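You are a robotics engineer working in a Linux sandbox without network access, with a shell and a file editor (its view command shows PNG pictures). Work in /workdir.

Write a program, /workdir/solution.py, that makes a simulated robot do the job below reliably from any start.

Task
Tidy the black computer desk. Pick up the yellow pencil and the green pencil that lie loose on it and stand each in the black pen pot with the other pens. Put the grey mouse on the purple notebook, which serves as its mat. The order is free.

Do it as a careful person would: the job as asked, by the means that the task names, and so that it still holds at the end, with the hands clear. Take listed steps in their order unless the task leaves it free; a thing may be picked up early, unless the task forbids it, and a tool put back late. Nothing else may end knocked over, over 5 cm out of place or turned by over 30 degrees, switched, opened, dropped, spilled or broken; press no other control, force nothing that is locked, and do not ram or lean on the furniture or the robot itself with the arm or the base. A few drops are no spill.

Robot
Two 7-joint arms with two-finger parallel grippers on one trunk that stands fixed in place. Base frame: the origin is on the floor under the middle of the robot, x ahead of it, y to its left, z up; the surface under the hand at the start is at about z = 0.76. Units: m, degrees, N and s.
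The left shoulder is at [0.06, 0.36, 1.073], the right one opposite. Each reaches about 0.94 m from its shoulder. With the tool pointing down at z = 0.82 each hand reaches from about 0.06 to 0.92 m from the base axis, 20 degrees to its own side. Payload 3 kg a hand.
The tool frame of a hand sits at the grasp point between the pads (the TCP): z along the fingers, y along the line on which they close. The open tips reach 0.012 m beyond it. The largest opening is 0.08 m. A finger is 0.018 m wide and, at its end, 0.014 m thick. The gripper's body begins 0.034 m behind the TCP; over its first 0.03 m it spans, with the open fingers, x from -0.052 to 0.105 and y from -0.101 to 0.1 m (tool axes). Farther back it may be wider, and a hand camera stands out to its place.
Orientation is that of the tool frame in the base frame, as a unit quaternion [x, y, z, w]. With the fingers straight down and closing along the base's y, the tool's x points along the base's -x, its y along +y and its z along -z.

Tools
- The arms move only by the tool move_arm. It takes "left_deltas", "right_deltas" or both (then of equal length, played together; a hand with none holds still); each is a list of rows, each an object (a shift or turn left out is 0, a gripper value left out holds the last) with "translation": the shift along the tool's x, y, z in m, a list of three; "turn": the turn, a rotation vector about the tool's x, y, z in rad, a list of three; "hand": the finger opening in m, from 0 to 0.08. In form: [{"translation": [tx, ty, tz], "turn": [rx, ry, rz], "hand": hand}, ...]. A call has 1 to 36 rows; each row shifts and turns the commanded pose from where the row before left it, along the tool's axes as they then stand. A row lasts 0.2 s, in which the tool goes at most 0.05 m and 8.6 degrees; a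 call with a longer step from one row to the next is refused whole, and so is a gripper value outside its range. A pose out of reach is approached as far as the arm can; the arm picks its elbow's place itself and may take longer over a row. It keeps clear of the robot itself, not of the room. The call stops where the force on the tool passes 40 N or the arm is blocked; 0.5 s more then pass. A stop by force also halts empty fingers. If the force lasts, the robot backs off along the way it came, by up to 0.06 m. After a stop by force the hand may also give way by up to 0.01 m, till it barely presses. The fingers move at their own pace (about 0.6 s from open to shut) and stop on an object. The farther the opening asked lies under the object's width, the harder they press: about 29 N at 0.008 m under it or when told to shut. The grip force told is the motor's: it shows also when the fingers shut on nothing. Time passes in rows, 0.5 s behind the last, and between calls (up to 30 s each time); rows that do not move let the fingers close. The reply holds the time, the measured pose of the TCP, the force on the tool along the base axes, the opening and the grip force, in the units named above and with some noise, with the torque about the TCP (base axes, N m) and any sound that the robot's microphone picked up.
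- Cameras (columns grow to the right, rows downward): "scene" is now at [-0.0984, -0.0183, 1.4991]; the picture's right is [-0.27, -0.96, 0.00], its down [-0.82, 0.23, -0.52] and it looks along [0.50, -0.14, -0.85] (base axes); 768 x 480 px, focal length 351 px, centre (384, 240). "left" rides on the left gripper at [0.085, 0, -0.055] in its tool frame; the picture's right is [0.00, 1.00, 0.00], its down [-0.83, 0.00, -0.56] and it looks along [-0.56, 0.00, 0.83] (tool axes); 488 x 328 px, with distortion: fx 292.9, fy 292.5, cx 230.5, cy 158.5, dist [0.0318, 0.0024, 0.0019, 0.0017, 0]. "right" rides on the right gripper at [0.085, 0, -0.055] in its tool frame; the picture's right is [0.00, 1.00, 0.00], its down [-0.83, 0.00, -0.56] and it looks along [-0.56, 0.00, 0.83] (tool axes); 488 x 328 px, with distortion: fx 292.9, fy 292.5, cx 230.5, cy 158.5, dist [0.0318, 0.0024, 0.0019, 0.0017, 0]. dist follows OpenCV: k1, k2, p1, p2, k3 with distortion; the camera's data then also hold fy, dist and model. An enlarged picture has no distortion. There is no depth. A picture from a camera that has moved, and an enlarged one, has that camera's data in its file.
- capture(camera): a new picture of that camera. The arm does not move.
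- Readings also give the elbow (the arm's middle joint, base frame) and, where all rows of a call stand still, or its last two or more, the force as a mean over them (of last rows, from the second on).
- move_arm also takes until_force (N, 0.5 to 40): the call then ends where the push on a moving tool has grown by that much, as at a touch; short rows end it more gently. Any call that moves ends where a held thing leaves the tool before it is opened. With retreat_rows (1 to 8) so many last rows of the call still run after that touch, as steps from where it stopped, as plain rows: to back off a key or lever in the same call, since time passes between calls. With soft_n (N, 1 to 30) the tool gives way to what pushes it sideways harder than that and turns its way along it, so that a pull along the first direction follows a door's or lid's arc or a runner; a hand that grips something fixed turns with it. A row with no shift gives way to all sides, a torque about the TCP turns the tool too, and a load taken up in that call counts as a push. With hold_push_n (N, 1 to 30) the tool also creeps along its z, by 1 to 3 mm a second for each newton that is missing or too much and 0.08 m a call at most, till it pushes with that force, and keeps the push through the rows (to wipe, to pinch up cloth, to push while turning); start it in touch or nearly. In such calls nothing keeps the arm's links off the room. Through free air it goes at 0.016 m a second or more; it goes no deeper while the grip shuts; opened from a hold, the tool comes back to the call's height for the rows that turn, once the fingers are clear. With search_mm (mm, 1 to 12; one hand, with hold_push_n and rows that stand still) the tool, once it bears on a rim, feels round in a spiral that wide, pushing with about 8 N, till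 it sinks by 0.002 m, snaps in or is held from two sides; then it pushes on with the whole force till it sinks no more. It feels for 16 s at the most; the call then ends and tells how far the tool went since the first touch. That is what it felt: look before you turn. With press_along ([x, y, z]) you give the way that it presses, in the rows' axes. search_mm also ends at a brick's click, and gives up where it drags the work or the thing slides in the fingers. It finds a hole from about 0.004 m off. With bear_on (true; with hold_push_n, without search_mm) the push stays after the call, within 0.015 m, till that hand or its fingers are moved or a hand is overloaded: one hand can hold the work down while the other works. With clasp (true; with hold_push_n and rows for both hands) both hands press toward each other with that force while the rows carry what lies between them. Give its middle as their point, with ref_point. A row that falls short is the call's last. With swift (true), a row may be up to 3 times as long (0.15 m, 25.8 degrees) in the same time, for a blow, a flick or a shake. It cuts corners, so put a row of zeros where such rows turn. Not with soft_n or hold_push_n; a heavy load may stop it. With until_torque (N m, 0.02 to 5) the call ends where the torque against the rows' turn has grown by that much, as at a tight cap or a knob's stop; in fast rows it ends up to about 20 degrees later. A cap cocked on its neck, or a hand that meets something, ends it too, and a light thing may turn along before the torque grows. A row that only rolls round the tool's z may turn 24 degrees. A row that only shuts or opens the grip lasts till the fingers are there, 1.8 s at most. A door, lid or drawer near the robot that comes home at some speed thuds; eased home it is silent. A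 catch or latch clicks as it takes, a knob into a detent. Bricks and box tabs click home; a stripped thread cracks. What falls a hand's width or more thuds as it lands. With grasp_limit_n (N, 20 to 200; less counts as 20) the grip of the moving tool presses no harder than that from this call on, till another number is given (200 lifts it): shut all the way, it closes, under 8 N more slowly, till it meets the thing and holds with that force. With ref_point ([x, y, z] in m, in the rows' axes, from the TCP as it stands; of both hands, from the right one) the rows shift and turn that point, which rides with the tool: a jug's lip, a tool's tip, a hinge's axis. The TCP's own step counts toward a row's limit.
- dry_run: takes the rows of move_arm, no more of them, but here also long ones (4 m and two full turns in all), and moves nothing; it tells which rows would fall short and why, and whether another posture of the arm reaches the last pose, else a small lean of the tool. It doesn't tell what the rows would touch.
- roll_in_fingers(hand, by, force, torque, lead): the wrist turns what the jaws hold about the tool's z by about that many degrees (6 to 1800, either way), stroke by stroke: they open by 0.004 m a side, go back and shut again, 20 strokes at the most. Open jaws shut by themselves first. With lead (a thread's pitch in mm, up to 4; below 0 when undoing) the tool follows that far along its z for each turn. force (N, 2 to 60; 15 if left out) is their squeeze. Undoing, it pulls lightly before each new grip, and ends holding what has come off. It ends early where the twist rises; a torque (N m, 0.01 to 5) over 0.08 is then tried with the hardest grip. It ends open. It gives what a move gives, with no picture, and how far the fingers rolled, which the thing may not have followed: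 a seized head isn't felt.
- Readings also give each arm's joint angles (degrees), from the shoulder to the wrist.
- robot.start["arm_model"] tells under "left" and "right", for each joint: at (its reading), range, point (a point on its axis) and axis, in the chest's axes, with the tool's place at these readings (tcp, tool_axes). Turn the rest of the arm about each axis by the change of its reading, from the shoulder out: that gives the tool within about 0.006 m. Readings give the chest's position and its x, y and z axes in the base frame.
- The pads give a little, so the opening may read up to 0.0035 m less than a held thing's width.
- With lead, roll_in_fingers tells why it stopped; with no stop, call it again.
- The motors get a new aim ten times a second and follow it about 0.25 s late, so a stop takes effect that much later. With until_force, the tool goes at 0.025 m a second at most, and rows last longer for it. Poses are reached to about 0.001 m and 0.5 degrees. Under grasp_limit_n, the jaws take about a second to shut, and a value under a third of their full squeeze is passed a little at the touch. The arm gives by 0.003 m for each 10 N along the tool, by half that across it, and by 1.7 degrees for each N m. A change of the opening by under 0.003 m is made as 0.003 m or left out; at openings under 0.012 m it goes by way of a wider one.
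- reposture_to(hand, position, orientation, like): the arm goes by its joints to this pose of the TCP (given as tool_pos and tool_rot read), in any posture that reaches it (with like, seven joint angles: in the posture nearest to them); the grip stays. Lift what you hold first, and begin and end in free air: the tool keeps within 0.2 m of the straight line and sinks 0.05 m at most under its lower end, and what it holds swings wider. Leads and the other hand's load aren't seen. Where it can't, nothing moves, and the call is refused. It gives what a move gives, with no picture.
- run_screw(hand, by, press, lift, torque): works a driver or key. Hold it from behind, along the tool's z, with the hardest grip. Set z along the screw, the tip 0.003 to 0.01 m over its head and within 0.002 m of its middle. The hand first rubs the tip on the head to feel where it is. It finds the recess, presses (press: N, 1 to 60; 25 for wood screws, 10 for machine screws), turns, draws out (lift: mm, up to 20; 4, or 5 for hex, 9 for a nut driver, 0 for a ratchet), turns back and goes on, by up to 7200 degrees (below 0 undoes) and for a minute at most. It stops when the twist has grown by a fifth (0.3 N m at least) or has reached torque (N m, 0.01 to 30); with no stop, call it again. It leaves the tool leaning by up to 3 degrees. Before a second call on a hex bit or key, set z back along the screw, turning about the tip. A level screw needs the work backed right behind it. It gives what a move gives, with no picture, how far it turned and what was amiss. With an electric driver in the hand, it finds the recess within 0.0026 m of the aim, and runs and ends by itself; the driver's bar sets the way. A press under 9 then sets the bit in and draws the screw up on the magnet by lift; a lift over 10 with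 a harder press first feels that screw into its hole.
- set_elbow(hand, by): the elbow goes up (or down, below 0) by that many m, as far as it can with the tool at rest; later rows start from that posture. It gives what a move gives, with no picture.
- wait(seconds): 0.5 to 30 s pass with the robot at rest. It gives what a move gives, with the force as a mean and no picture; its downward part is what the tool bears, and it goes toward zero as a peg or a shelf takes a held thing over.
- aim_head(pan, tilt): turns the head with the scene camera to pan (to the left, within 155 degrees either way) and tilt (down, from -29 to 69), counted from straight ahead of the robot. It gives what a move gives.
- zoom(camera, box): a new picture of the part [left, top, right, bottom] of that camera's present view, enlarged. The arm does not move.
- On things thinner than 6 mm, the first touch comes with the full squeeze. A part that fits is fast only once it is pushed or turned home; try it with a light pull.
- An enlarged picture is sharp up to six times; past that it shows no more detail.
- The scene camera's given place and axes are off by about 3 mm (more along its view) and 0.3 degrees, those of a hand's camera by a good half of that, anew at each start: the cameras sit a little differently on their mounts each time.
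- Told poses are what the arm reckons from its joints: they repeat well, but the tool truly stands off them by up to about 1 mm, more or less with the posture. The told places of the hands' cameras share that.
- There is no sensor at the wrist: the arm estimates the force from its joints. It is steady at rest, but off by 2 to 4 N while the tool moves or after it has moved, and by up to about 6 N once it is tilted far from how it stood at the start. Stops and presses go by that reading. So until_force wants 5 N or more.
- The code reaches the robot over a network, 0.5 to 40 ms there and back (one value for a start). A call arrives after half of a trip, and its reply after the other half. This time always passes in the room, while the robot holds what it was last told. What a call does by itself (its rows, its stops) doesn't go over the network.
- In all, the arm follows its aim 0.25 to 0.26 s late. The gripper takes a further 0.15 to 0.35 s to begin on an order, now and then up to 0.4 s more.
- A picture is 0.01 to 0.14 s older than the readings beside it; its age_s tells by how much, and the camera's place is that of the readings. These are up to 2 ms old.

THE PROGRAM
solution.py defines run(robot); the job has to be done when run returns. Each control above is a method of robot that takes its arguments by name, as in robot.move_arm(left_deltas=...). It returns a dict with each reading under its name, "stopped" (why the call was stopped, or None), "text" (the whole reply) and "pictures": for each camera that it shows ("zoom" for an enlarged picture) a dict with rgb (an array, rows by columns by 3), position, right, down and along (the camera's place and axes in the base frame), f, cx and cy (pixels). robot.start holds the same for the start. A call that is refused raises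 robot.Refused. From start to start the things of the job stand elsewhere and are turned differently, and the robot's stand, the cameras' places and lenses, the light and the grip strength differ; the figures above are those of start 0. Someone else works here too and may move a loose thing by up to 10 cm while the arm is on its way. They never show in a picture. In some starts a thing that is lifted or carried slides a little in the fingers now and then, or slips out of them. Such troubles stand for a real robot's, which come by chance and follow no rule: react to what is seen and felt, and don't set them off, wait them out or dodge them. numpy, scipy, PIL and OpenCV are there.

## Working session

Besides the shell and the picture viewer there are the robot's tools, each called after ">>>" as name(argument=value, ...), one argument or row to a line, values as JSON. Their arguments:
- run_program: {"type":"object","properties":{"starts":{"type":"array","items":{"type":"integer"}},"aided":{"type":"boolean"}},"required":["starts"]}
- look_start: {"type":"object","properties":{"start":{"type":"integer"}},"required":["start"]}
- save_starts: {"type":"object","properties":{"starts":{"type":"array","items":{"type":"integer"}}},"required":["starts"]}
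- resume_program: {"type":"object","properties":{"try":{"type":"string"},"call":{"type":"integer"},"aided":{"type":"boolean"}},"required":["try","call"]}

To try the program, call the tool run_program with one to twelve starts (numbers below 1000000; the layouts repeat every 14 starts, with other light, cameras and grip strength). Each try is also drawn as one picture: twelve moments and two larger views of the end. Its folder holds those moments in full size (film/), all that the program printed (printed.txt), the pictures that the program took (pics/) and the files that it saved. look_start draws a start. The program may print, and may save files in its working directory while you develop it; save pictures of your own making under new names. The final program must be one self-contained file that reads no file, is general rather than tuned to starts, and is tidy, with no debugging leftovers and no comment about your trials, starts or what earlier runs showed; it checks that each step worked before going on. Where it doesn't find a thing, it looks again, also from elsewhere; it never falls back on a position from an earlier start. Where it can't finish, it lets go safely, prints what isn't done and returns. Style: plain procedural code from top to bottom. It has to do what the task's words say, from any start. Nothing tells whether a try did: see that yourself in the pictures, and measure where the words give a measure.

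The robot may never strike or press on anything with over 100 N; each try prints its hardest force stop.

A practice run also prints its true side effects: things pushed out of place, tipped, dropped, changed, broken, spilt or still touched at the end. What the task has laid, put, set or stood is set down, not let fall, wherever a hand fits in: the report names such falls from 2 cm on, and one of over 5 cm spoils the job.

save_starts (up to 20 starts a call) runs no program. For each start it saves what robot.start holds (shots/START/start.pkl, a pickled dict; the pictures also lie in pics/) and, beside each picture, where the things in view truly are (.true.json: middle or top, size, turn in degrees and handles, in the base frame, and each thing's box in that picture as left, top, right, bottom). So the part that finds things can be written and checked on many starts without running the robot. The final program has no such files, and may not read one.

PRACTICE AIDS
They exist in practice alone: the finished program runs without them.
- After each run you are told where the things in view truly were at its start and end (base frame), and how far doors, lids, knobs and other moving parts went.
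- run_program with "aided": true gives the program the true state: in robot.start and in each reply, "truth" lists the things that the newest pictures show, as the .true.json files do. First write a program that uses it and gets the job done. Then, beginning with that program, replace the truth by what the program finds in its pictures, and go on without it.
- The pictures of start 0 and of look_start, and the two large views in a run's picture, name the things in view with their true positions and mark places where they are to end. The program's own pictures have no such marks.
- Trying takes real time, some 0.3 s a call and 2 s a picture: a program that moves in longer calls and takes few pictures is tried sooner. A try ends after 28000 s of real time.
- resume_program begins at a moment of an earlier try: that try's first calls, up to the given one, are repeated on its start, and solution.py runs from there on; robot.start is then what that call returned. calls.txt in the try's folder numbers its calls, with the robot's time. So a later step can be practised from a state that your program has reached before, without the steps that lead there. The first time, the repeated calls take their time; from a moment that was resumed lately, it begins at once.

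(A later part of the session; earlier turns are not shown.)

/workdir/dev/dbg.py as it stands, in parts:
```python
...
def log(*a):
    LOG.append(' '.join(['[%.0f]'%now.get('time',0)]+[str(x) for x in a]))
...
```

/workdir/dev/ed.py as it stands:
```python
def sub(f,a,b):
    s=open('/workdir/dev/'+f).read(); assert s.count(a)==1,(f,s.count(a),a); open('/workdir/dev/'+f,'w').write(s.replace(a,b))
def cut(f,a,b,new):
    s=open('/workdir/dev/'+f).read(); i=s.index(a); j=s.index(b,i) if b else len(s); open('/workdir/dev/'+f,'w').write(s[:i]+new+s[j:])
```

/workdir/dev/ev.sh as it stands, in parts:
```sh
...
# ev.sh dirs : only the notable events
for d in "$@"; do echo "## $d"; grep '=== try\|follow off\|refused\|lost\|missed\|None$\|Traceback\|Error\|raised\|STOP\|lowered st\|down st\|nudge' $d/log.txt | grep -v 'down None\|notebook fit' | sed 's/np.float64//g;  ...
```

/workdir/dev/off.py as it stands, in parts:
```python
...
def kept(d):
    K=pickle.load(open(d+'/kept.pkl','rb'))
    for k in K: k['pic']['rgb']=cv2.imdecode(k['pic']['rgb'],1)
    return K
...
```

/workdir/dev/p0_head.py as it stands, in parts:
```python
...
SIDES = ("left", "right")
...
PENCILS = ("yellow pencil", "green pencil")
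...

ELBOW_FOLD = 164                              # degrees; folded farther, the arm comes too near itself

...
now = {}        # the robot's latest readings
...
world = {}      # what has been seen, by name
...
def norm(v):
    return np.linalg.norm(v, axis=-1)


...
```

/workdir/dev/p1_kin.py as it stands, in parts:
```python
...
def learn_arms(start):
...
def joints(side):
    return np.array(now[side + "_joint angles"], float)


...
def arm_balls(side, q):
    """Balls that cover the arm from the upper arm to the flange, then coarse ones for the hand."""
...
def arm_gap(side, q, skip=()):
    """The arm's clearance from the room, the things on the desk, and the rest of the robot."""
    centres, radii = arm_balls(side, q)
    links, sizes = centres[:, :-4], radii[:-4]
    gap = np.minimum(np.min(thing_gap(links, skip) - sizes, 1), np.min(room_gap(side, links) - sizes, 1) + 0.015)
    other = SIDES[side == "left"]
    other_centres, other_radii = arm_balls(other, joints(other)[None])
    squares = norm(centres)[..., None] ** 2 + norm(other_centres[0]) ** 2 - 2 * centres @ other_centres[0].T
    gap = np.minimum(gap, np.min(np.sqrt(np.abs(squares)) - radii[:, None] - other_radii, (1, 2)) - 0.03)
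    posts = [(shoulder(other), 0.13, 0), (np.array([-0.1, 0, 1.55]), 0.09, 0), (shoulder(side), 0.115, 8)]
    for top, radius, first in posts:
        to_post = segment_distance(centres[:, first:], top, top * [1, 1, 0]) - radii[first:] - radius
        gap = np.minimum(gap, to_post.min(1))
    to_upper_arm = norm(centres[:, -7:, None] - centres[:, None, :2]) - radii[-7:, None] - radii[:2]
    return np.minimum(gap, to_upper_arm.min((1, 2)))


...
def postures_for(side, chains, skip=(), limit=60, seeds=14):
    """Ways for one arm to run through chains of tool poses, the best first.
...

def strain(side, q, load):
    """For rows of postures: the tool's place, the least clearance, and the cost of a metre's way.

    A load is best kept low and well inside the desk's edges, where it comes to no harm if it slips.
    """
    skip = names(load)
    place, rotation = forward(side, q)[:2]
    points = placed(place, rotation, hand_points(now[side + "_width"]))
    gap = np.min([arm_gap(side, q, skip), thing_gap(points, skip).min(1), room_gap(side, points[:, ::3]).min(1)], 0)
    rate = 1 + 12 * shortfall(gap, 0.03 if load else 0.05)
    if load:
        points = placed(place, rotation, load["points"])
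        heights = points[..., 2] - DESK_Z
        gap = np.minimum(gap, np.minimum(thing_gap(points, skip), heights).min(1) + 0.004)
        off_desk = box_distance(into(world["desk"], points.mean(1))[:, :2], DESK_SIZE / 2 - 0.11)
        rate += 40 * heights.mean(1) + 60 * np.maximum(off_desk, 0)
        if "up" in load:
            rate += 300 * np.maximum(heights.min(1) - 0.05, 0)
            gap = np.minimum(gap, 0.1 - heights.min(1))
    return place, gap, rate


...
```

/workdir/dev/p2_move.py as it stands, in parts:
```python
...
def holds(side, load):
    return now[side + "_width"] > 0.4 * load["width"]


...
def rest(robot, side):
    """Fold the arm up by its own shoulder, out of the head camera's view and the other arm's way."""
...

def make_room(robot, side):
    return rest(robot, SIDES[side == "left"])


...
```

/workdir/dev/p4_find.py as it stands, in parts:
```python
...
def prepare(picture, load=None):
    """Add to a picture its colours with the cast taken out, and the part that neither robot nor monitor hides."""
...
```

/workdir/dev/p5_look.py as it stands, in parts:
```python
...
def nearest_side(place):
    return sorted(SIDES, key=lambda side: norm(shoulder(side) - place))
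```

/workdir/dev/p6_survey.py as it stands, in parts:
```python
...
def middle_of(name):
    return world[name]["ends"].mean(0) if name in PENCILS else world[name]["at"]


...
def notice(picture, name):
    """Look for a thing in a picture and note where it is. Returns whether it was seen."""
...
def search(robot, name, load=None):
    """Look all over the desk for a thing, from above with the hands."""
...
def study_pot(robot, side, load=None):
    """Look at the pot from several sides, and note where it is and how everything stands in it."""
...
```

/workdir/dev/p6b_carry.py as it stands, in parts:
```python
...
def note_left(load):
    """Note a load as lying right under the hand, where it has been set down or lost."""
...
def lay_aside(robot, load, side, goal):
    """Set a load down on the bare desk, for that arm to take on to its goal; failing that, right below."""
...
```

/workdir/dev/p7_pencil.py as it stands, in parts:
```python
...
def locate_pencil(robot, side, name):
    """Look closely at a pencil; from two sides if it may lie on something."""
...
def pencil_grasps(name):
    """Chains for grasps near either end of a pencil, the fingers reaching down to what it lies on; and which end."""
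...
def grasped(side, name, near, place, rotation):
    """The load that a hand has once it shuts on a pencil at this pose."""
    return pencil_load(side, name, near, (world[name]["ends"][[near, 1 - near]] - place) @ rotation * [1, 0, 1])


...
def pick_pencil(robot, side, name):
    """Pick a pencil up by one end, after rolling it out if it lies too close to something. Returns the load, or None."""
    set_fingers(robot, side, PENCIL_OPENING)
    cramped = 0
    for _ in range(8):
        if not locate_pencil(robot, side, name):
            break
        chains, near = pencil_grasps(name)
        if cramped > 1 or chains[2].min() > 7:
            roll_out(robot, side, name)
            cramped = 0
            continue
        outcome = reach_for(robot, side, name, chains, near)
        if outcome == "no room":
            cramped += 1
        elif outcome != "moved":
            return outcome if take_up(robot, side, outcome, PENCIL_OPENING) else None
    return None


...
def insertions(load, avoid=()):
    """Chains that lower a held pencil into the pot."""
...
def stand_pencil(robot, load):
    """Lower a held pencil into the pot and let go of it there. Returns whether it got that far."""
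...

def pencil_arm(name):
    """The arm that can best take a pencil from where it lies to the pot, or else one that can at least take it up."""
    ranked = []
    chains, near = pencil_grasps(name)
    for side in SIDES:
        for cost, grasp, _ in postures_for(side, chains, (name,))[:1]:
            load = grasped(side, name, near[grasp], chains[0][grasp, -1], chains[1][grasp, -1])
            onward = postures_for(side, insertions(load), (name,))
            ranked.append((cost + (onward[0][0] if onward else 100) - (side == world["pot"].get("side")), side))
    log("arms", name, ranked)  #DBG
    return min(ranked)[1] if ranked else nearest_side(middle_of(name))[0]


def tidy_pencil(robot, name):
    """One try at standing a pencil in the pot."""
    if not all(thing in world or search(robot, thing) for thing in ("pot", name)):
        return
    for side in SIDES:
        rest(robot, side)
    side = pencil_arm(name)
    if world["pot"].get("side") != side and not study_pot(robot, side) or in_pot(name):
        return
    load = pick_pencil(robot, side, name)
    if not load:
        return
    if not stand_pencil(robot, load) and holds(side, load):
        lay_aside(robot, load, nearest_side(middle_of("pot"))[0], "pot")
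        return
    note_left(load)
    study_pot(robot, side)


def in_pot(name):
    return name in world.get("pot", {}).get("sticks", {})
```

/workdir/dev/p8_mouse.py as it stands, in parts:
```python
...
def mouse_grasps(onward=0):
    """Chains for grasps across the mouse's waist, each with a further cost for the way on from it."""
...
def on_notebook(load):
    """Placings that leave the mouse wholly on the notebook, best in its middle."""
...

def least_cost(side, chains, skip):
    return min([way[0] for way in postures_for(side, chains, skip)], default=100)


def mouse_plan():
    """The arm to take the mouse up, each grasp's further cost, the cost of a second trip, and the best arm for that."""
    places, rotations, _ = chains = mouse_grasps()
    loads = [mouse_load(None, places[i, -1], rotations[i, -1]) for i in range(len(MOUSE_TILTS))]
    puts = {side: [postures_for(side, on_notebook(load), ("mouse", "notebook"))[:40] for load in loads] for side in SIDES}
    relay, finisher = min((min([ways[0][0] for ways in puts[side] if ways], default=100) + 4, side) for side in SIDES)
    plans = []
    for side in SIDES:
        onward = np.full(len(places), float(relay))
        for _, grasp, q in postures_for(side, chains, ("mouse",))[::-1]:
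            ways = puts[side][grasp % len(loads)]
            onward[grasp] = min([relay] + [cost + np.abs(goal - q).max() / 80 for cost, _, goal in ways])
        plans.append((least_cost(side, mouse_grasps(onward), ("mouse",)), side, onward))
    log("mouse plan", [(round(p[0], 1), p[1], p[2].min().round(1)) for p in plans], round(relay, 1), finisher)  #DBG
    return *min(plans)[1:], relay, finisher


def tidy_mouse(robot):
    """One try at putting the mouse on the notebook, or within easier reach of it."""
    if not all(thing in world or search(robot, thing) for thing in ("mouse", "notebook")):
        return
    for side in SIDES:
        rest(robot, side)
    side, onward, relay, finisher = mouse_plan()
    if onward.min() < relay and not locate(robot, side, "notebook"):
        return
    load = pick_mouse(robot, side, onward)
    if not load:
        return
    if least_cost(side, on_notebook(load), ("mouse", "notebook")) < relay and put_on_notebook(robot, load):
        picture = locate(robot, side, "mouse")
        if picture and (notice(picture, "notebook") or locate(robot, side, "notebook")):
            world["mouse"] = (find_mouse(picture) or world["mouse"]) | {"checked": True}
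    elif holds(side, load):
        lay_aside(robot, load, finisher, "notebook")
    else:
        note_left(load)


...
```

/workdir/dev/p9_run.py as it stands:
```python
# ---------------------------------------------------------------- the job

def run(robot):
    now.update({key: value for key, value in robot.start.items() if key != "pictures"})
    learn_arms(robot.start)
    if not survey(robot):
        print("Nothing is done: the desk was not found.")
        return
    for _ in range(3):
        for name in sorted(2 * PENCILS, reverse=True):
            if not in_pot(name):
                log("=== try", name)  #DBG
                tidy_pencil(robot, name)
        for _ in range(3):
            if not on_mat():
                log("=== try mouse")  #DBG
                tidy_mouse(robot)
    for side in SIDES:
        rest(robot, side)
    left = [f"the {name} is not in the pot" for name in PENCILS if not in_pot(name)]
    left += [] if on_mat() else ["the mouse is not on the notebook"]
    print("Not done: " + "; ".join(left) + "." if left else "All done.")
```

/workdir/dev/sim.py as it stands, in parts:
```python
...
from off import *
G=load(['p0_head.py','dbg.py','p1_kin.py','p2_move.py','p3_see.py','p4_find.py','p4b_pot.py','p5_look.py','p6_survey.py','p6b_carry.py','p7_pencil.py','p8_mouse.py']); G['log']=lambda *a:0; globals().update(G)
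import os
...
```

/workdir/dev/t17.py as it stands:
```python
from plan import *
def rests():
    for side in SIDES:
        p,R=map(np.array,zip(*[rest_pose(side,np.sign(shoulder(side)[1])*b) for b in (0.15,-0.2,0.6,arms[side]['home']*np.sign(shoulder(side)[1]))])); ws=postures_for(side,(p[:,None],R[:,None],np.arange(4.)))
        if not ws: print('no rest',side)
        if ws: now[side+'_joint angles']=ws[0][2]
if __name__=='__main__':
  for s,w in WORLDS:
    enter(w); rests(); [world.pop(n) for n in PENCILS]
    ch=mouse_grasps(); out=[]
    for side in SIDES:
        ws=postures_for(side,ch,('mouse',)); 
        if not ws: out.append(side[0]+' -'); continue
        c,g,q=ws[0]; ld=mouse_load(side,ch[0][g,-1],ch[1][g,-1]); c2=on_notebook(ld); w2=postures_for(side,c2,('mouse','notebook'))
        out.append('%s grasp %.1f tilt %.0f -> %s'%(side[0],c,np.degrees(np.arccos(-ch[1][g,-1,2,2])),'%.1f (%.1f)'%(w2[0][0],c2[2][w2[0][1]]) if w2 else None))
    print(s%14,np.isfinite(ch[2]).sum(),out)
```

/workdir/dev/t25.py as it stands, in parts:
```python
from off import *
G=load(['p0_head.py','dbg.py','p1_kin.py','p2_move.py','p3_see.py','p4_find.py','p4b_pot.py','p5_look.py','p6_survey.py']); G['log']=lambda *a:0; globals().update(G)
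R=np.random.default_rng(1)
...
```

```bash
cd /workdir/dev; python3 - <<'EOF'
from ed import *
sub('p0_head.py','ELBOW_FOLD = 164 ','ELBOW_FOLD = 168 ')
sub('p1_kin.py','''    other_centres, other_radii = arm_balls(other, joints(other)[None])
    squares = norm(centres)[..., None] ** 2 + norm(other_centres[0]) ** 2 - 2 * centres @ other_centres[0].T
    gap = np.minimum(gap, np.min(np.sqrt(np.abs(squares)) - radii[:, None] - other_radii, (1, 2)) - 0.03)
''','''    if "other arm" not in skip:
        others = arm_balls(other, joints(other)[None])[0][0]
        squares = norm(centres)[..., None] ** 2 + norm(others) ** 2 - 2 * centres @ others.T
        gap = np.minimum(gap, np.min(np.sqrt(np.abs(squares)) - radii[:, None] - radii, (1, 2)) - 0.03)
''')
cut('p7_pencil.py','def pencil_arm(','def in_pot(','''def pencil_arm(name):
    """The arm that can best take a pencil from where it lies to the pot, or else one that can at least take it up."""
    ranked, skip = [], (name, "other arm")
    chains, near = pencil_grasps(name)
    for side in SIDES:
        for cost, grasp, _ in postures_for(side, chains, skip)[:1]:
            load = grasped(side, name, near[grasp], chains[0][grasp, -1], chains[1][grasp, -1])
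            ranked.append((cost + least_cost(side, insertions(load), skip) - 2 * (side == world["pot"].get("side")), side))
    log("arms", name, [(round(float(c), 1), s) for c, s in ranked])  #DBG
    return min(ranked)[1] if ranked else nearest_side(middle_of(name))[0]


def tidy_pencil(robot, name):
    """One try at standing a pencil in the pot."""
    if not all(thing in world or search(robot, thing) for thing in ("pot", name)):
        return
    side = pencil_arm(name)
    make_room(robot, side)
    if world["pot"].get("side") != side and not study_pot(robot, side) or in_pot(name):
        return
    load = pick_pencil(robot, side, name)
    if not load:
        return
    if not stand_pencil(robot, load) and holds(side, load):
        lay_aside(robot, load, nearest_side(middle_of("pot"))[0], "pot")
        return
    note_left(load)
    study_pot(robot, side)


''')
sub('p7_pencil.py','''        if not locate_pencil(robot, side, name):
            break
        chains, near = pencil_grasps(name)
''','''        if not locate_pencil(robot, side, name) or pencil_arm(name) != side:
            break
        chains, near = pencil_grasps(name)
''')
sub('p7_pencil.py','''    """Pick a pencil up by one end, after rolling it out if it lies too close to something. Returns the load, or None."""''','''    """Pick a pencil up by one end, unless it turns out to suit the other arm. Returns the load, or None."""''')
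cut('p8_mouse.py','def least_cost(','def mouse_plan(','')
sub('p1_kin.py','def strain(','''def least_cost(side, chains, skip):
    return min([way[0] for way in postures_for(side, chains, skip)], default=100)


def strain(''')
sub('p8_mouse.py','''postures_for(side, on_notebook(load), ("mouse", "notebook"))[:40] for load in loads]''','''postures_for(side, on_notebook(load), skip + ("notebook",))[:40] for load in loads]''')
sub('p8_mouse.py','''    places, rotations, _ = chains = mouse_grasps()
    loads''','''    places, rotations, _ = chains = mouse_grasps()
    skip = ("mouse", "other arm")
    loads''')
sub('p8_mouse.py','''postures_for(side, chains, ("mouse",))[::-1]''','''postures_for(side, chains, skip)[::-1]''')
sub('p8_mouse.py','''least_cost(side, mouse_grasps(onward), ("mouse",))''','''least_cost(side, mouse_grasps(onward), skip)''')
sub('p8_mouse.py','''    for side in SIDES:
        rest(robot, side)
    side, onward, relay, finisher = mouse_plan()
''','''    side, onward, relay, finisher = mouse_plan()
    make_room(robot, side)
''')
EOF
cd ..; rm v/worlds.pkl; python3 dev/t16.py 4 5 9 | cut -c1-300; grep -n "rest(robot" dev/p*.py
```

```text
4 l 7s c3.1 2 4 4 4 4 4 4 4 4 5 4 4 4 9 14 19 19 | r 8s c2.3 2 3 3 3 3 2 3 4 3 4 4 4 4 4 9 11 13 14 17 18 18 | M(1s,10) r 7s c0.9 2 4 4 4 5 5 4 4 4 4 4 5 4 4 4 4 5 4 4 3 3 | M(1s,-30) l 4s c6.2 2 2 3 4 4 4 4 5 4 4 4 4 4
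5 r 9s c1.2 2 4 4 4 4 4 4 4 4 4 4 4 6 8 9 11 16 19 20 19 | r 9s c1.2 2 4 4 4 4 4 4 4 4 4 4 4 4 6 7 9 11 13 17 20 19 | M(1s,45) r 7s c0.5 2 4 4 4 4 4 4 4 4 4 5 4 4 4 4 4 4 4 4 4 4
9 l 6s c1.8 2 3 4 5 5 6 8 11 13 15 18 22 27 25 22 20 19 21 19 | l 6s c1.7 2 4 4 4 4 5 6 5 6 9 13 15 19 22 24 20 19 18 19 21 19 | M(2s,-20) r 8s c3.1 2 4 3 3 4 5 4 4 4 4 4 4 4 4 4 5 5 4 4 4 4
dev/p2_move.py:96:def rest(robot, side):
dev/p2_move.py:107:    return rest(robot, SIDES[side == "left"])
dev/p6_survey.py:74:        rest(robot, side)
dev/p9_run.py:19:        rest(robot, side)
```

```bash
cd /workdir/dev; python3 - <<'EOF'
from ed import *
sub('p7_pencil.py','''    side = pencil_arm(name)
    make_room(robot, side)
''','''    rest_both(robot)
    side = pencil_arm(name)
''')
sub('p8_mouse.py','''    side, onward, relay, finisher = mouse_plan()
    make_room(robot, side)
''','''    rest_both(robot)
    side, onward, relay, finisher = mouse_plan()
''')
sub('p2_move.py','def make_room(','''def rest_both(robot):
    for side in SIDES:
        rest(robot, side)


def make_room(''')
sub('p6_survey.py','''    for side in SIDES:
        rest(robot, side)
''','''    rest_both(robot)
''')
sub('p9_run.py','''    for side in SIDES:
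        rest(robot, side)
''','''    rest_both(robot)
''')
EOF
cd ..; dev/build.sh; python3 -m pyflakes solution.py 2>/dev/null | head
```

```text
1894 ../solution.py
```

>>> run_program(
  starts=[32],
  aided=true,
)

```text
start 32: the program ran to its end; ended at 586 s after 417 calls; force stops 0; side effects: none; picture: runs/026_start32/film.png
truly, at the start (base frame, m): pencil middle [0.275, -0.073, 0.764], turned -99.0 degrees; pen pot middle [0.506, -0.109, 0.809], turned 101.0 degrees; pencil middle [0.432, 0.353, 0.764], turned 70.0 degrees; computer mouse middle [0.447, -0.31, 0.779], turned -116.0 degrees; notebook middle [0.59, 0.142, 0.766], turned -16.0 degrees; pen middle [0.484, -0.127, 0.835], turned 37.0 degrees; marker pen middle [0.507, -0.126, 0.831], turned -153.0 degrees; pen middle [0.527, -0.09, 0.835], turned -139.0 degrees; pen middle [0.502, -0.081, 0.835], turned -77.0 degrees; keyboard middle [0.38, -0.004, 0.773], turned -90.0 degrees
truly, at the end (base frame, m): pencil middle [0.275, -0.073, 0.764], turned -99.0 degrees; pen pot middle [0.506, -0.109, 0.809], turned 101.0 degrees; pencil middle [0.491, -0.103, 0.835], turned -1.0 degrees; computer mouse middle [0.586, 0.182, 0.792], turned 6.0 degrees; notebook middle [0.59, 0.142, 0.766], turned -16.0 degrees
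Not done: the yellow pencil is not in the pot.
```

```bash
cd /workdir; grep '=== try\|arms\|lies\|nudge\|grasp\|STOP\|refused\|mouse plan\|seen yellow' runs/026_start32/log.txt | grep -v ' 0.0 err \[ *-\?[0-9][0-9]' | sed 's/np.float64//g' | cut -c1-130 | head -70; sed -n '/def pencil_arm/,/^def in_pot/p' dev/p7_pencil.py | head -14
```

```text
[9] seen yellow pencil [ 0.273 -0.074  0.764] 0 err [-2 -1  0] yaw -1 tilt 0
[9] === try yellow pencil
[9] arms yellow pencil [(5.1, 'left'), (4.5, 'right')]
[36] seen yellow pencil [ 0.276 -0.075  0.764] 0 err [ 1 -2  0] yaw -0 tilt 0
[36] lies 0.1355 0.0247
[36] arms yellow pencil [(6.2, 'left'), (15.6, 'right')]
[36] === try yellow pencil
[40] arms yellow pencil [(6.2, 'left'), (15.7, 'right')]
[63] seen yellow pencil [ 0.275 -0.074  0.764] 0 err [ 0 -1  0] yaw -1 tilt 0
[63] lies 0.135 0.0263
[63] arms yellow pencil [(101.2, 'left'), (11.7, 'right')]
[63] === try green pencil
[67] arms green pencil [(3.6, 'left'), (3.7, 'right')]
[71] lies 0.133 0.0561
[71] arms green pencil [(3.6, 'left'), (3.7, 'right')]
[100] === try green pencil
[102] arms green pencil [(4.9, 'left'), (4.5, 'right')]
[134] lies 0.1335 0.0742
[134] arms green pencil [(12.7, 'left'), (4.7, 'right')]
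[148] grasp 0 0.0 0.0
[223] seen yellow pencil [ 0.534 -0.107  0.851] 0.03 err [43 -4 16] yaw -145 tilt 55
[223] === try mouse
[232] mouse plan [((9.2), 'left', (4.7)), ((7.9), 'right', (6.9))] 6.9 left
[281] === try mouse
[293] mouse plan [((8.3), 'left', (4.0)), ((7.4), 'right', (6.2))] 6.9 left
[330] === try mouse
[342] mouse plan [((6.4), 'left', (3.8)), ((7.4), 'right', (6.4))] 6.9 left
[411] === try yellow pencil
[417] arms yellow pencil [(103.3, 'left'), (4.8, 'right')]
[422] seen yellow pencil [ 0.276 -0.075  0.764] 0 err [ 1 -2  0] yaw -1 tilt 0
[422] lies 0.136 0.0279
[422] arms yellow pencil [(7.7, 'left'), (6.0, 'right')]
[429] seen yellow pencil [ 0.276 -0.075  0.764] 0 err [ 1 -2  0] yaw -0 tilt 0
[429] grasp 2 inf 1.0
[432] seen yellow pencil [ 0.276 -0.075  0.764] 0 err [ 1 -2  0] yaw -0 tilt 0
[432] lies 0.136 0.024
[432] arms yellow pencil [(7.7, 'left'), (9.5, 'right')]
[432] === try yellow pencil
[437] arms yellow pencil [(7.7, 'left'), (103.5, 'right')]
[462] seen yellow pencil [ 0.531 -0.103  0.851] 0.02 err [40  0 16] yaw 170 tilt 55
[466] seen yellow pencil [ 0.274 -0.073  0.764] 0 err [-1  0  0] yaw -1 tilt 0
[466] lies 0.135 0.0255
[466] arms yellow pencil [(19.3, 'left'), (9.6, 'right')]
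[466] === try mouse
[470] mouse plan [((6.2), 'left', (3.8)), ((7.5), 'right', (6.0))] 7.0 left
[521] === try yellow pencil
[525] arms yellow pencil [(19.2, 'left'), (9.6, 'right')]
[545] seen yellow pencil [ 0.528 -0.106  0.851] 0.03 err [37 -3 16] yaw -168 tilt 55
[549] seen yellow pencil [ 0.277 -0.075  0.764] 0 err [ 2 -2  0] yaw -0 tilt 0
[549] lies 0.136 0.0236
[549] arms yellow pencil [(11.3, 'left'), (102.5, 'right')]
[549] === try yellow pencil
[553] arms yellow pencil [(11.3, 'left'), (102.4, 'right')]
[577] seen yellow pencil [ 0.531 -0.102  0.851] 0.02 err [40  1 16] yaw 170 tilt 55
[582] seen yellow pencil [ 0.274 -0.073  0.764] 0 err [-1  0  0] yaw -1 tilt 0
[582] lies 0.135 0.0257
[582] arms yellow pencil [(17.7, 'left'), (11.3, 'right')]
def pencil_arm(name):
    """The arm that can best take a pencil from where it lies to the pot, or else one that can at least take it up."""
    ranked, skip = [], (name, "other arm")
    chains, near = pencil_grasps(name)
    for side in SIDES:
        for cost, grasp, _ in postures_for(side, chains, skip)[:1]:
            load = grasped(side, name, near[grasp], chains[0][grasp, -1], chains[1][grasp, -1])
            ranked.append((cost + least_cost(side, insertions(load), skip) - 2 * (side == world["pot"].get("side")), side))
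    log("arms", name, [(round(float(c), 1), s) for c, s in ranked])  #DBG
    return min(ranked)[1] if ranked else nearest_side(middle_of(name))[0]


def tidy_pencil(robot, name):
    """One try at standing a pencil in the pot."""
```

```bash
cd /workdir; grep -B4 'arms yellow' runs/026_start32/log.txt | grep ' pic ' | tr '\n' ' '; cat > dev/t28.py <<'EOF'
from t17 import *
import time
d=sys.argv[1]; K=kept(d); s=int(d.split('start')[1]); learn_arms(pickle.load(open(f'shots/{s%14}/start.pkl','rb')))
name=PENCILS[0]
for i in map(int,sys.argv[2:]):
    k=K[i]; now.update(k['now']); world.clear(); world.update(k['world']); notice(prepare(dict(k['pic'])),name)
    ch,near=pencil_grasps(name); skip=(name,'other arm'); print('pic',i,list(world['pot'].get('sticks',{})))
    for side in SIDES:
        ws=postures_for(side,ch,skip); done=set(); o=[]
        for c,g,q in ws:
            if g//5 in done or len(done)>5: continue
            done.add(g//5); t=time.time(); ld=grasped(side,name,near[g],ch[0][g,-1],ch[1][g,-1]); ins=insertions(ld); t1=time.time()-t; lc=least_cost(side,ins,skip)
            o.append('n%d o%d t%d %.1f+%.1f(min %.1f n%d)'%(g//80,g//20%4,[10,0,20,35][g//5%4],c,lc,ins[2].min(),np.isfinite(ins[2]).sum()))
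        print('  ',side,' | '.join(o),'%.2f %.2f'%(t1,time.time()-t))
EOF
echo; python3 dev/t28.py runs/026_start32 $(grep -B4 'arms yellow' runs/026_start32/log.txt | grep ' pic ' | awk '$4!="scene"{print $3}' | sed -n '2p;3p;6p' | tr '\n' ' ')
```

```text
[9] pic 3 scene  [36] pic 8 right  [63] pic 13 left  [422] pic 55 right  [432] pic 57 right  [466] pic 62 left  [549] pic 73 right  [582] pic 78 left  
pic 13 ['white', 'blue', 'red', 'black']
   left n1 o2 t10 3.2+100.0(min 4.5 n15) | n1 o0 t10 4.2+4.0(min 1.3 n419) | n0 o1 t10 4.2+7.4(min 2.0 n240) | n1 o2 t20 4.6+11.5(min 3.0 n101) | n1 o2 t0 4.6+14.3(min 12.5 n1) | n0 o0 t10 4.6+2.2(min 0.8 n473) 0.35 0.48
   right n0 o1 t10 3.0+7.8(min 2.0 n240) | n0 o0 t10 3.1+2.9(min 0.8 n473) | n0 o2 t10 4.0+11.5(min 3.8 n60) | n0 o0 t0 4.4+4.2(min 1.4 n364) | n0 o1 t0 4.5+11.0(min 3.6 n69) | n0 o0 t20 4.9+2.3(min 0.7 n471) 0.39 0.53
pic 55 ['white', 'blue', 'red', 'black', 'green pencil']
   left n1 o0 t10 1.3+6.4(min 4.3 n248) | n1 o1 t10 2.1+100.0(min 7.1 n31) | n1 o0 t0 2.7+9.3(min 6.7 n88) | n1 o0 t20 2.7+5.4(min 2.6 n344) | n1 o2 t10 3.3+100.0(min 12.0 n1) | n1 o1 t0 3.5+100.0(min 10.9 n1) 0.33 0.35
   right n0 o0 t10 4.3+4.9(min 2.8 n330) | n1 o1 t10 4.4+13.2(min 7.1 n31) | n0 o1 t10 4.6+8.7(min 6.0 n109) | n0 o2 t10 4.8+100.0(min 11.4 n2) | n1 o0 t10 4.9+6.5(min 4.3 n248) | n0 o0 t0 5.8+6.6(min 5.1 n225) 0.35 0.49
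pic 73 ['white', 'blue', 'red', 'black', 'green pencil']
   left n1 o0 t10 1.3+10.1(min 7.6 n152) | n1 o1 t10 2.3+15.2(min 11.7 n13) | n1 o0 t0 2.9+13.8(min 8.8 n68) | n1 o0 t20 2.9+8.6(min 6.2 n175) | n1 o2 t10 3.7+100.0(min 12.6 n2) | n1 o1 t0 3.8+15.5(min 12.7 n4) 0.33 0.37
   right n1 o0 t10 5.1+9.4(min 7.6 n152) | n1 o1 t10 5.4+100.0(min 11.7 n13) | n0 o2 t10 7.6+100.0(min 12.3 n7) | n0 o1 t10 7.8+13.3(min 10.5 n54) | n0 o0 t10 8.2+7.0(min 5.5 n182) | n0 o3 t10 8.3+100.0(min inf n0) 0.35 0.36
```

```bash
cd /workdir; sed 's/np.float64//g' runs/026_start32/log.txt | grep -v ' pic \| ring \|seen white\|seen blue\|seen red\|seen black\|notebook fit' | awk -F'[][]' '($2>=67&&$2<=102)||($2>=223&&$2<=412)||($2>=466&&$2<=521)' | cut -c1-140
```

```text
[67] arms green pencil [(3.6, 'left'), (3.7, 'right')]
[69] path left [((1.4), 0, 1)]
[71] seen green pencil [0.433 0.353 0.764] 0 err [1 0 0] yaw -0 tilt 0
[71] lies 0.133 0.0561
[71] arms green pencil [(3.6, 'left'), (3.7, 'right')]
[71] path left [((1.7), 0, 2)]
[78] seen green pencil None
[79] path left [((1.4), 0, 1)]
[81] seen green pencil None
[81] path left [((1.3), 0, 1)]
[83] seen green pencil None
[83] path left [((2.2), 0, 2)]
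[86] seen green pencil None
[86] path left [((2.3), 0, 1)]
[88] seen green pencil [0.343 0.375 0.764] 0 err [2 1 0] yaw -1 tilt 86
[88] path left [((1.4), 0, 1)]
[90] seen green pencil None
[90] path left [((2.4), 0, 4)]
[95] seen green pencil None
[95] path left [((0.3), 0, 1)]
[98] path right [((1.3), 0, 1)]
[100] seen green pencil None
[100] === try green pencil
[100] path right [((0.2), 0, 1)]
[102] arms green pencil [(4.9, 'left'), (4.5, 'right')]
[102] path right [((3.1), 0, 6)]
[223] seen yellow pencil [ 0.534 -0.107  0.851] 0.03 err [43 -4 16] yaw -145 tilt 55
[223] seen green pencil [ 0.502 -0.094  0.843] 0.19 err [11  9  8] yaw 145 tilt 55
[223] seen pot [ 0.508 -0.11   0.76 ] 0 err [ 2 -1] yaw -101 tilt 0
[223] mount right [0.4 0.7 0.2]
[223] === try mouse
[223] path right [((3.0), 0, 6)]
[232] mouse plan [((9.2), 'left', (4.7)), ((7.9), 'right', (6.9))] 6.9 left
[235] path right [((1.7), 0, 1)]
[237] seen mouse [ 0.448 -0.312  0.76 ] 1.13 err [ 1 -2] yaw -1 tilt 0
[237] path right [((7.8), 0, 1)]
[241] mouse there 0.68
[244] down [0. 1. 0.]
[246] shut 0.0623 35.8
[247] path right [((9.0), 0, 20), ((7.7), 1, 20), ((8.7), 2, 20), ((9.7), 3, 20), ((8.2), 4, 20), ((9.4), 5, 20)]
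[278] touch 6 stopped in row 11 (right hand): the forc [0.5 1.2 3.3] [1.1, -0.4, 0.6]
[281] === try mouse
[281] path right [((4.4), 0, 10)]
[293] mouse plan [((8.3), 'left', (4.0)), ((7.4), 'right', (6.2))] 6.9 left
[293] path right [((5.1), 0, 7)]
[303] seen notebook [0.595 0.141 0.76 ] 0.68 err [ 5 -1] yaw 0 tilt 0
[305] path right [((1.4), 0, 1)]
[307] seen mouse [0.405 0.325 0.76 ] 1.17 err [ 3 -1] yaw -1 tilt 0
[307] path right [((7.8), 0, 4)]
[313] mouse there 0.68
[316] down [0. 1. 1.]
[317] shut 0.0626 35.3
[319] path right [((1.7), 0, 4)]
[327] touch 6 None [0.5 0.3 2.6] [0.4, -1.0, 4.2]
[330] === try mouse
[330] path right [((4.3), 0, 10)]
[342] mouse plan [((6.4), 'left', (3.8)), ((7.4), 'right', (6.4))] 6.9 left
[342] path left [((2.3), 0, 2)]
[347] seen notebook [0.593 0.141 0.76 ] 0.68 err [ 3 -1] yaw 1 tilt 0
[349] path left [((1.4), 0, 1)]
[352] seen mouse [0.428 0.33  0.76 ] 1.17 err [0 2] yaw -1 tilt 0
[352] path left [((6.6), 0, 4)]
[361] mouse there 0.48
[364] down [ 1. 14. 13.]
[365] path left [((1.6), 0, 2)]
[370] seen mouse [0.429 0.328 0.76 ] 1.17 err [1 0] yaw -1 tilt 0
[370] path left [((6.3), 0, 2)]
[376] mouse there 0.48
[379] down [-0. 13. 14.]
[380] path left [((1.6), 0, 2)]
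[386] seen mouse [0.429 0.328 0.76 ] 1.17 err [1 0] yaw -1 tilt 0
[386] path left [((6.3), 0, 2)]
[392] mouse there 0.48
[394] down [ 0. 13. 13.]
[396] path left [((1.6), 0, 2)]
[401] seen mouse [0.429 0.329 0.76 ] 1.17 err [1 1] yaw -1 tilt 0
[401] path left [((6.3), 0, 2)]
[407] mouse there 0.46
[410] down [-0. 12. 13.]
[411] === try yellow pencil
[411] path left [((0.6), 0, 3)]
[466] seen yellow pencil [ 0.274 -0.073  0.764] 0 err [-1  0  0] yaw -1 tilt 0
[466] lies 0.135 0.0255
[466] arms yellow pencil [(19.3, 'left'), (9.6, 'right')]
[466] === try mouse
[466] path left [((0.3), 0, 1)]
[470] mouse plan [((6.2), 'left', (3.8)), ((7.5), 'right', (6.0))] 7.0 left
[470] path left [((2.3), 0, 2)]
[474] seen notebook [0.593 0.142 0.76 ] 0.68 err [3 0] yaw 1 tilt 0
[476] path left [((1.4), 0, 1)]
[478] seen mouse [0.428 0.33  0.76 ] 1.16 err [0 2] yaw -1 tilt 0
[478] path left [((6.4), 0, 3)]
[486] mouse there 0.59
[489] down [ 1.  0. -0.]
[491] shut 0.0623 36.0
[492] path left [((7.5), 0, 10), ((8.6), 1, 11), ((7.8), 2, 10), ((8.4), 3, 11)]
[503] inhand mouse true [ 8.9 -0.3 -5.1] model [ 1.8 -0.5 -3.8] w 0.0623 tilt 1 z [0.801, 0.84]
[503] seen notebook [0.593 0.142 0.76 ] 0.68 err [3 0] yaw 1 tilt 0
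[508] touch 6 stopped in row 12 (left hand): the force [ 1.  -2.   2.8] [-0.4, -1.7, -0.6]
[510] path left [((4.4), 0, 8)]
[521] seen mouse [0.587 0.183 0.773] 1.18 err [1 1] yaw -1 tilt 0
[521] seen notebook [0.593 0.142 0.76 ] 0.66 err [3 0] yaw 1 tilt 0
[521] === try yellow pencil
[521] path left [((0.3), 0, 1)]
```

```bash
cd /workdir; wc -l dev/p*.py solution.py; cat dev/build.sh
```

```text
   131 dev/p0_head.py
   320 dev/p1_kin.py
   130 dev/p2_move.py
   123 dev/p3_see.py
   319 dev/p4_find.py
    93 dev/p4b_pot.py
   100 dev/p5_look.py
   161 dev/p6_survey.py
    72 dev/p6b_carry.py
   268 dev/p7_pencil.py
   123 dev/p8_mouse.py
    21 dev/p9_run.py
    10 dev/pens.py
    21 dev/plan.py
  1894 solution.py
  3786 total
#!/bin/bash
# build.sh [final] : assemble solution.py
cd /workdir/dev
if [ "$1" = final ]; then
  cat p0_head.py p1_kin.py p2_move.py p3_see.py p4_find.py p4b_pot.py p5_look.py p6_survey.py p6b_carry.py p7_pencil.py p8_mouse.py p9_run.py | grep -v '#DBG' > ../solution.py
else
  cat p0_head.py dbg.py p1_kin.py p2_move.py p3_see.py p4_find.py p4b_pot.py p5_look.py p6_survey.py p6b_carry.py p7_pencil.py p8_mouse.py p9_run.py ${1:-dbg_run.py} > ../solution.py
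fi
python3 -m py_compile ../solution.py && wc -l ../solution.py
```

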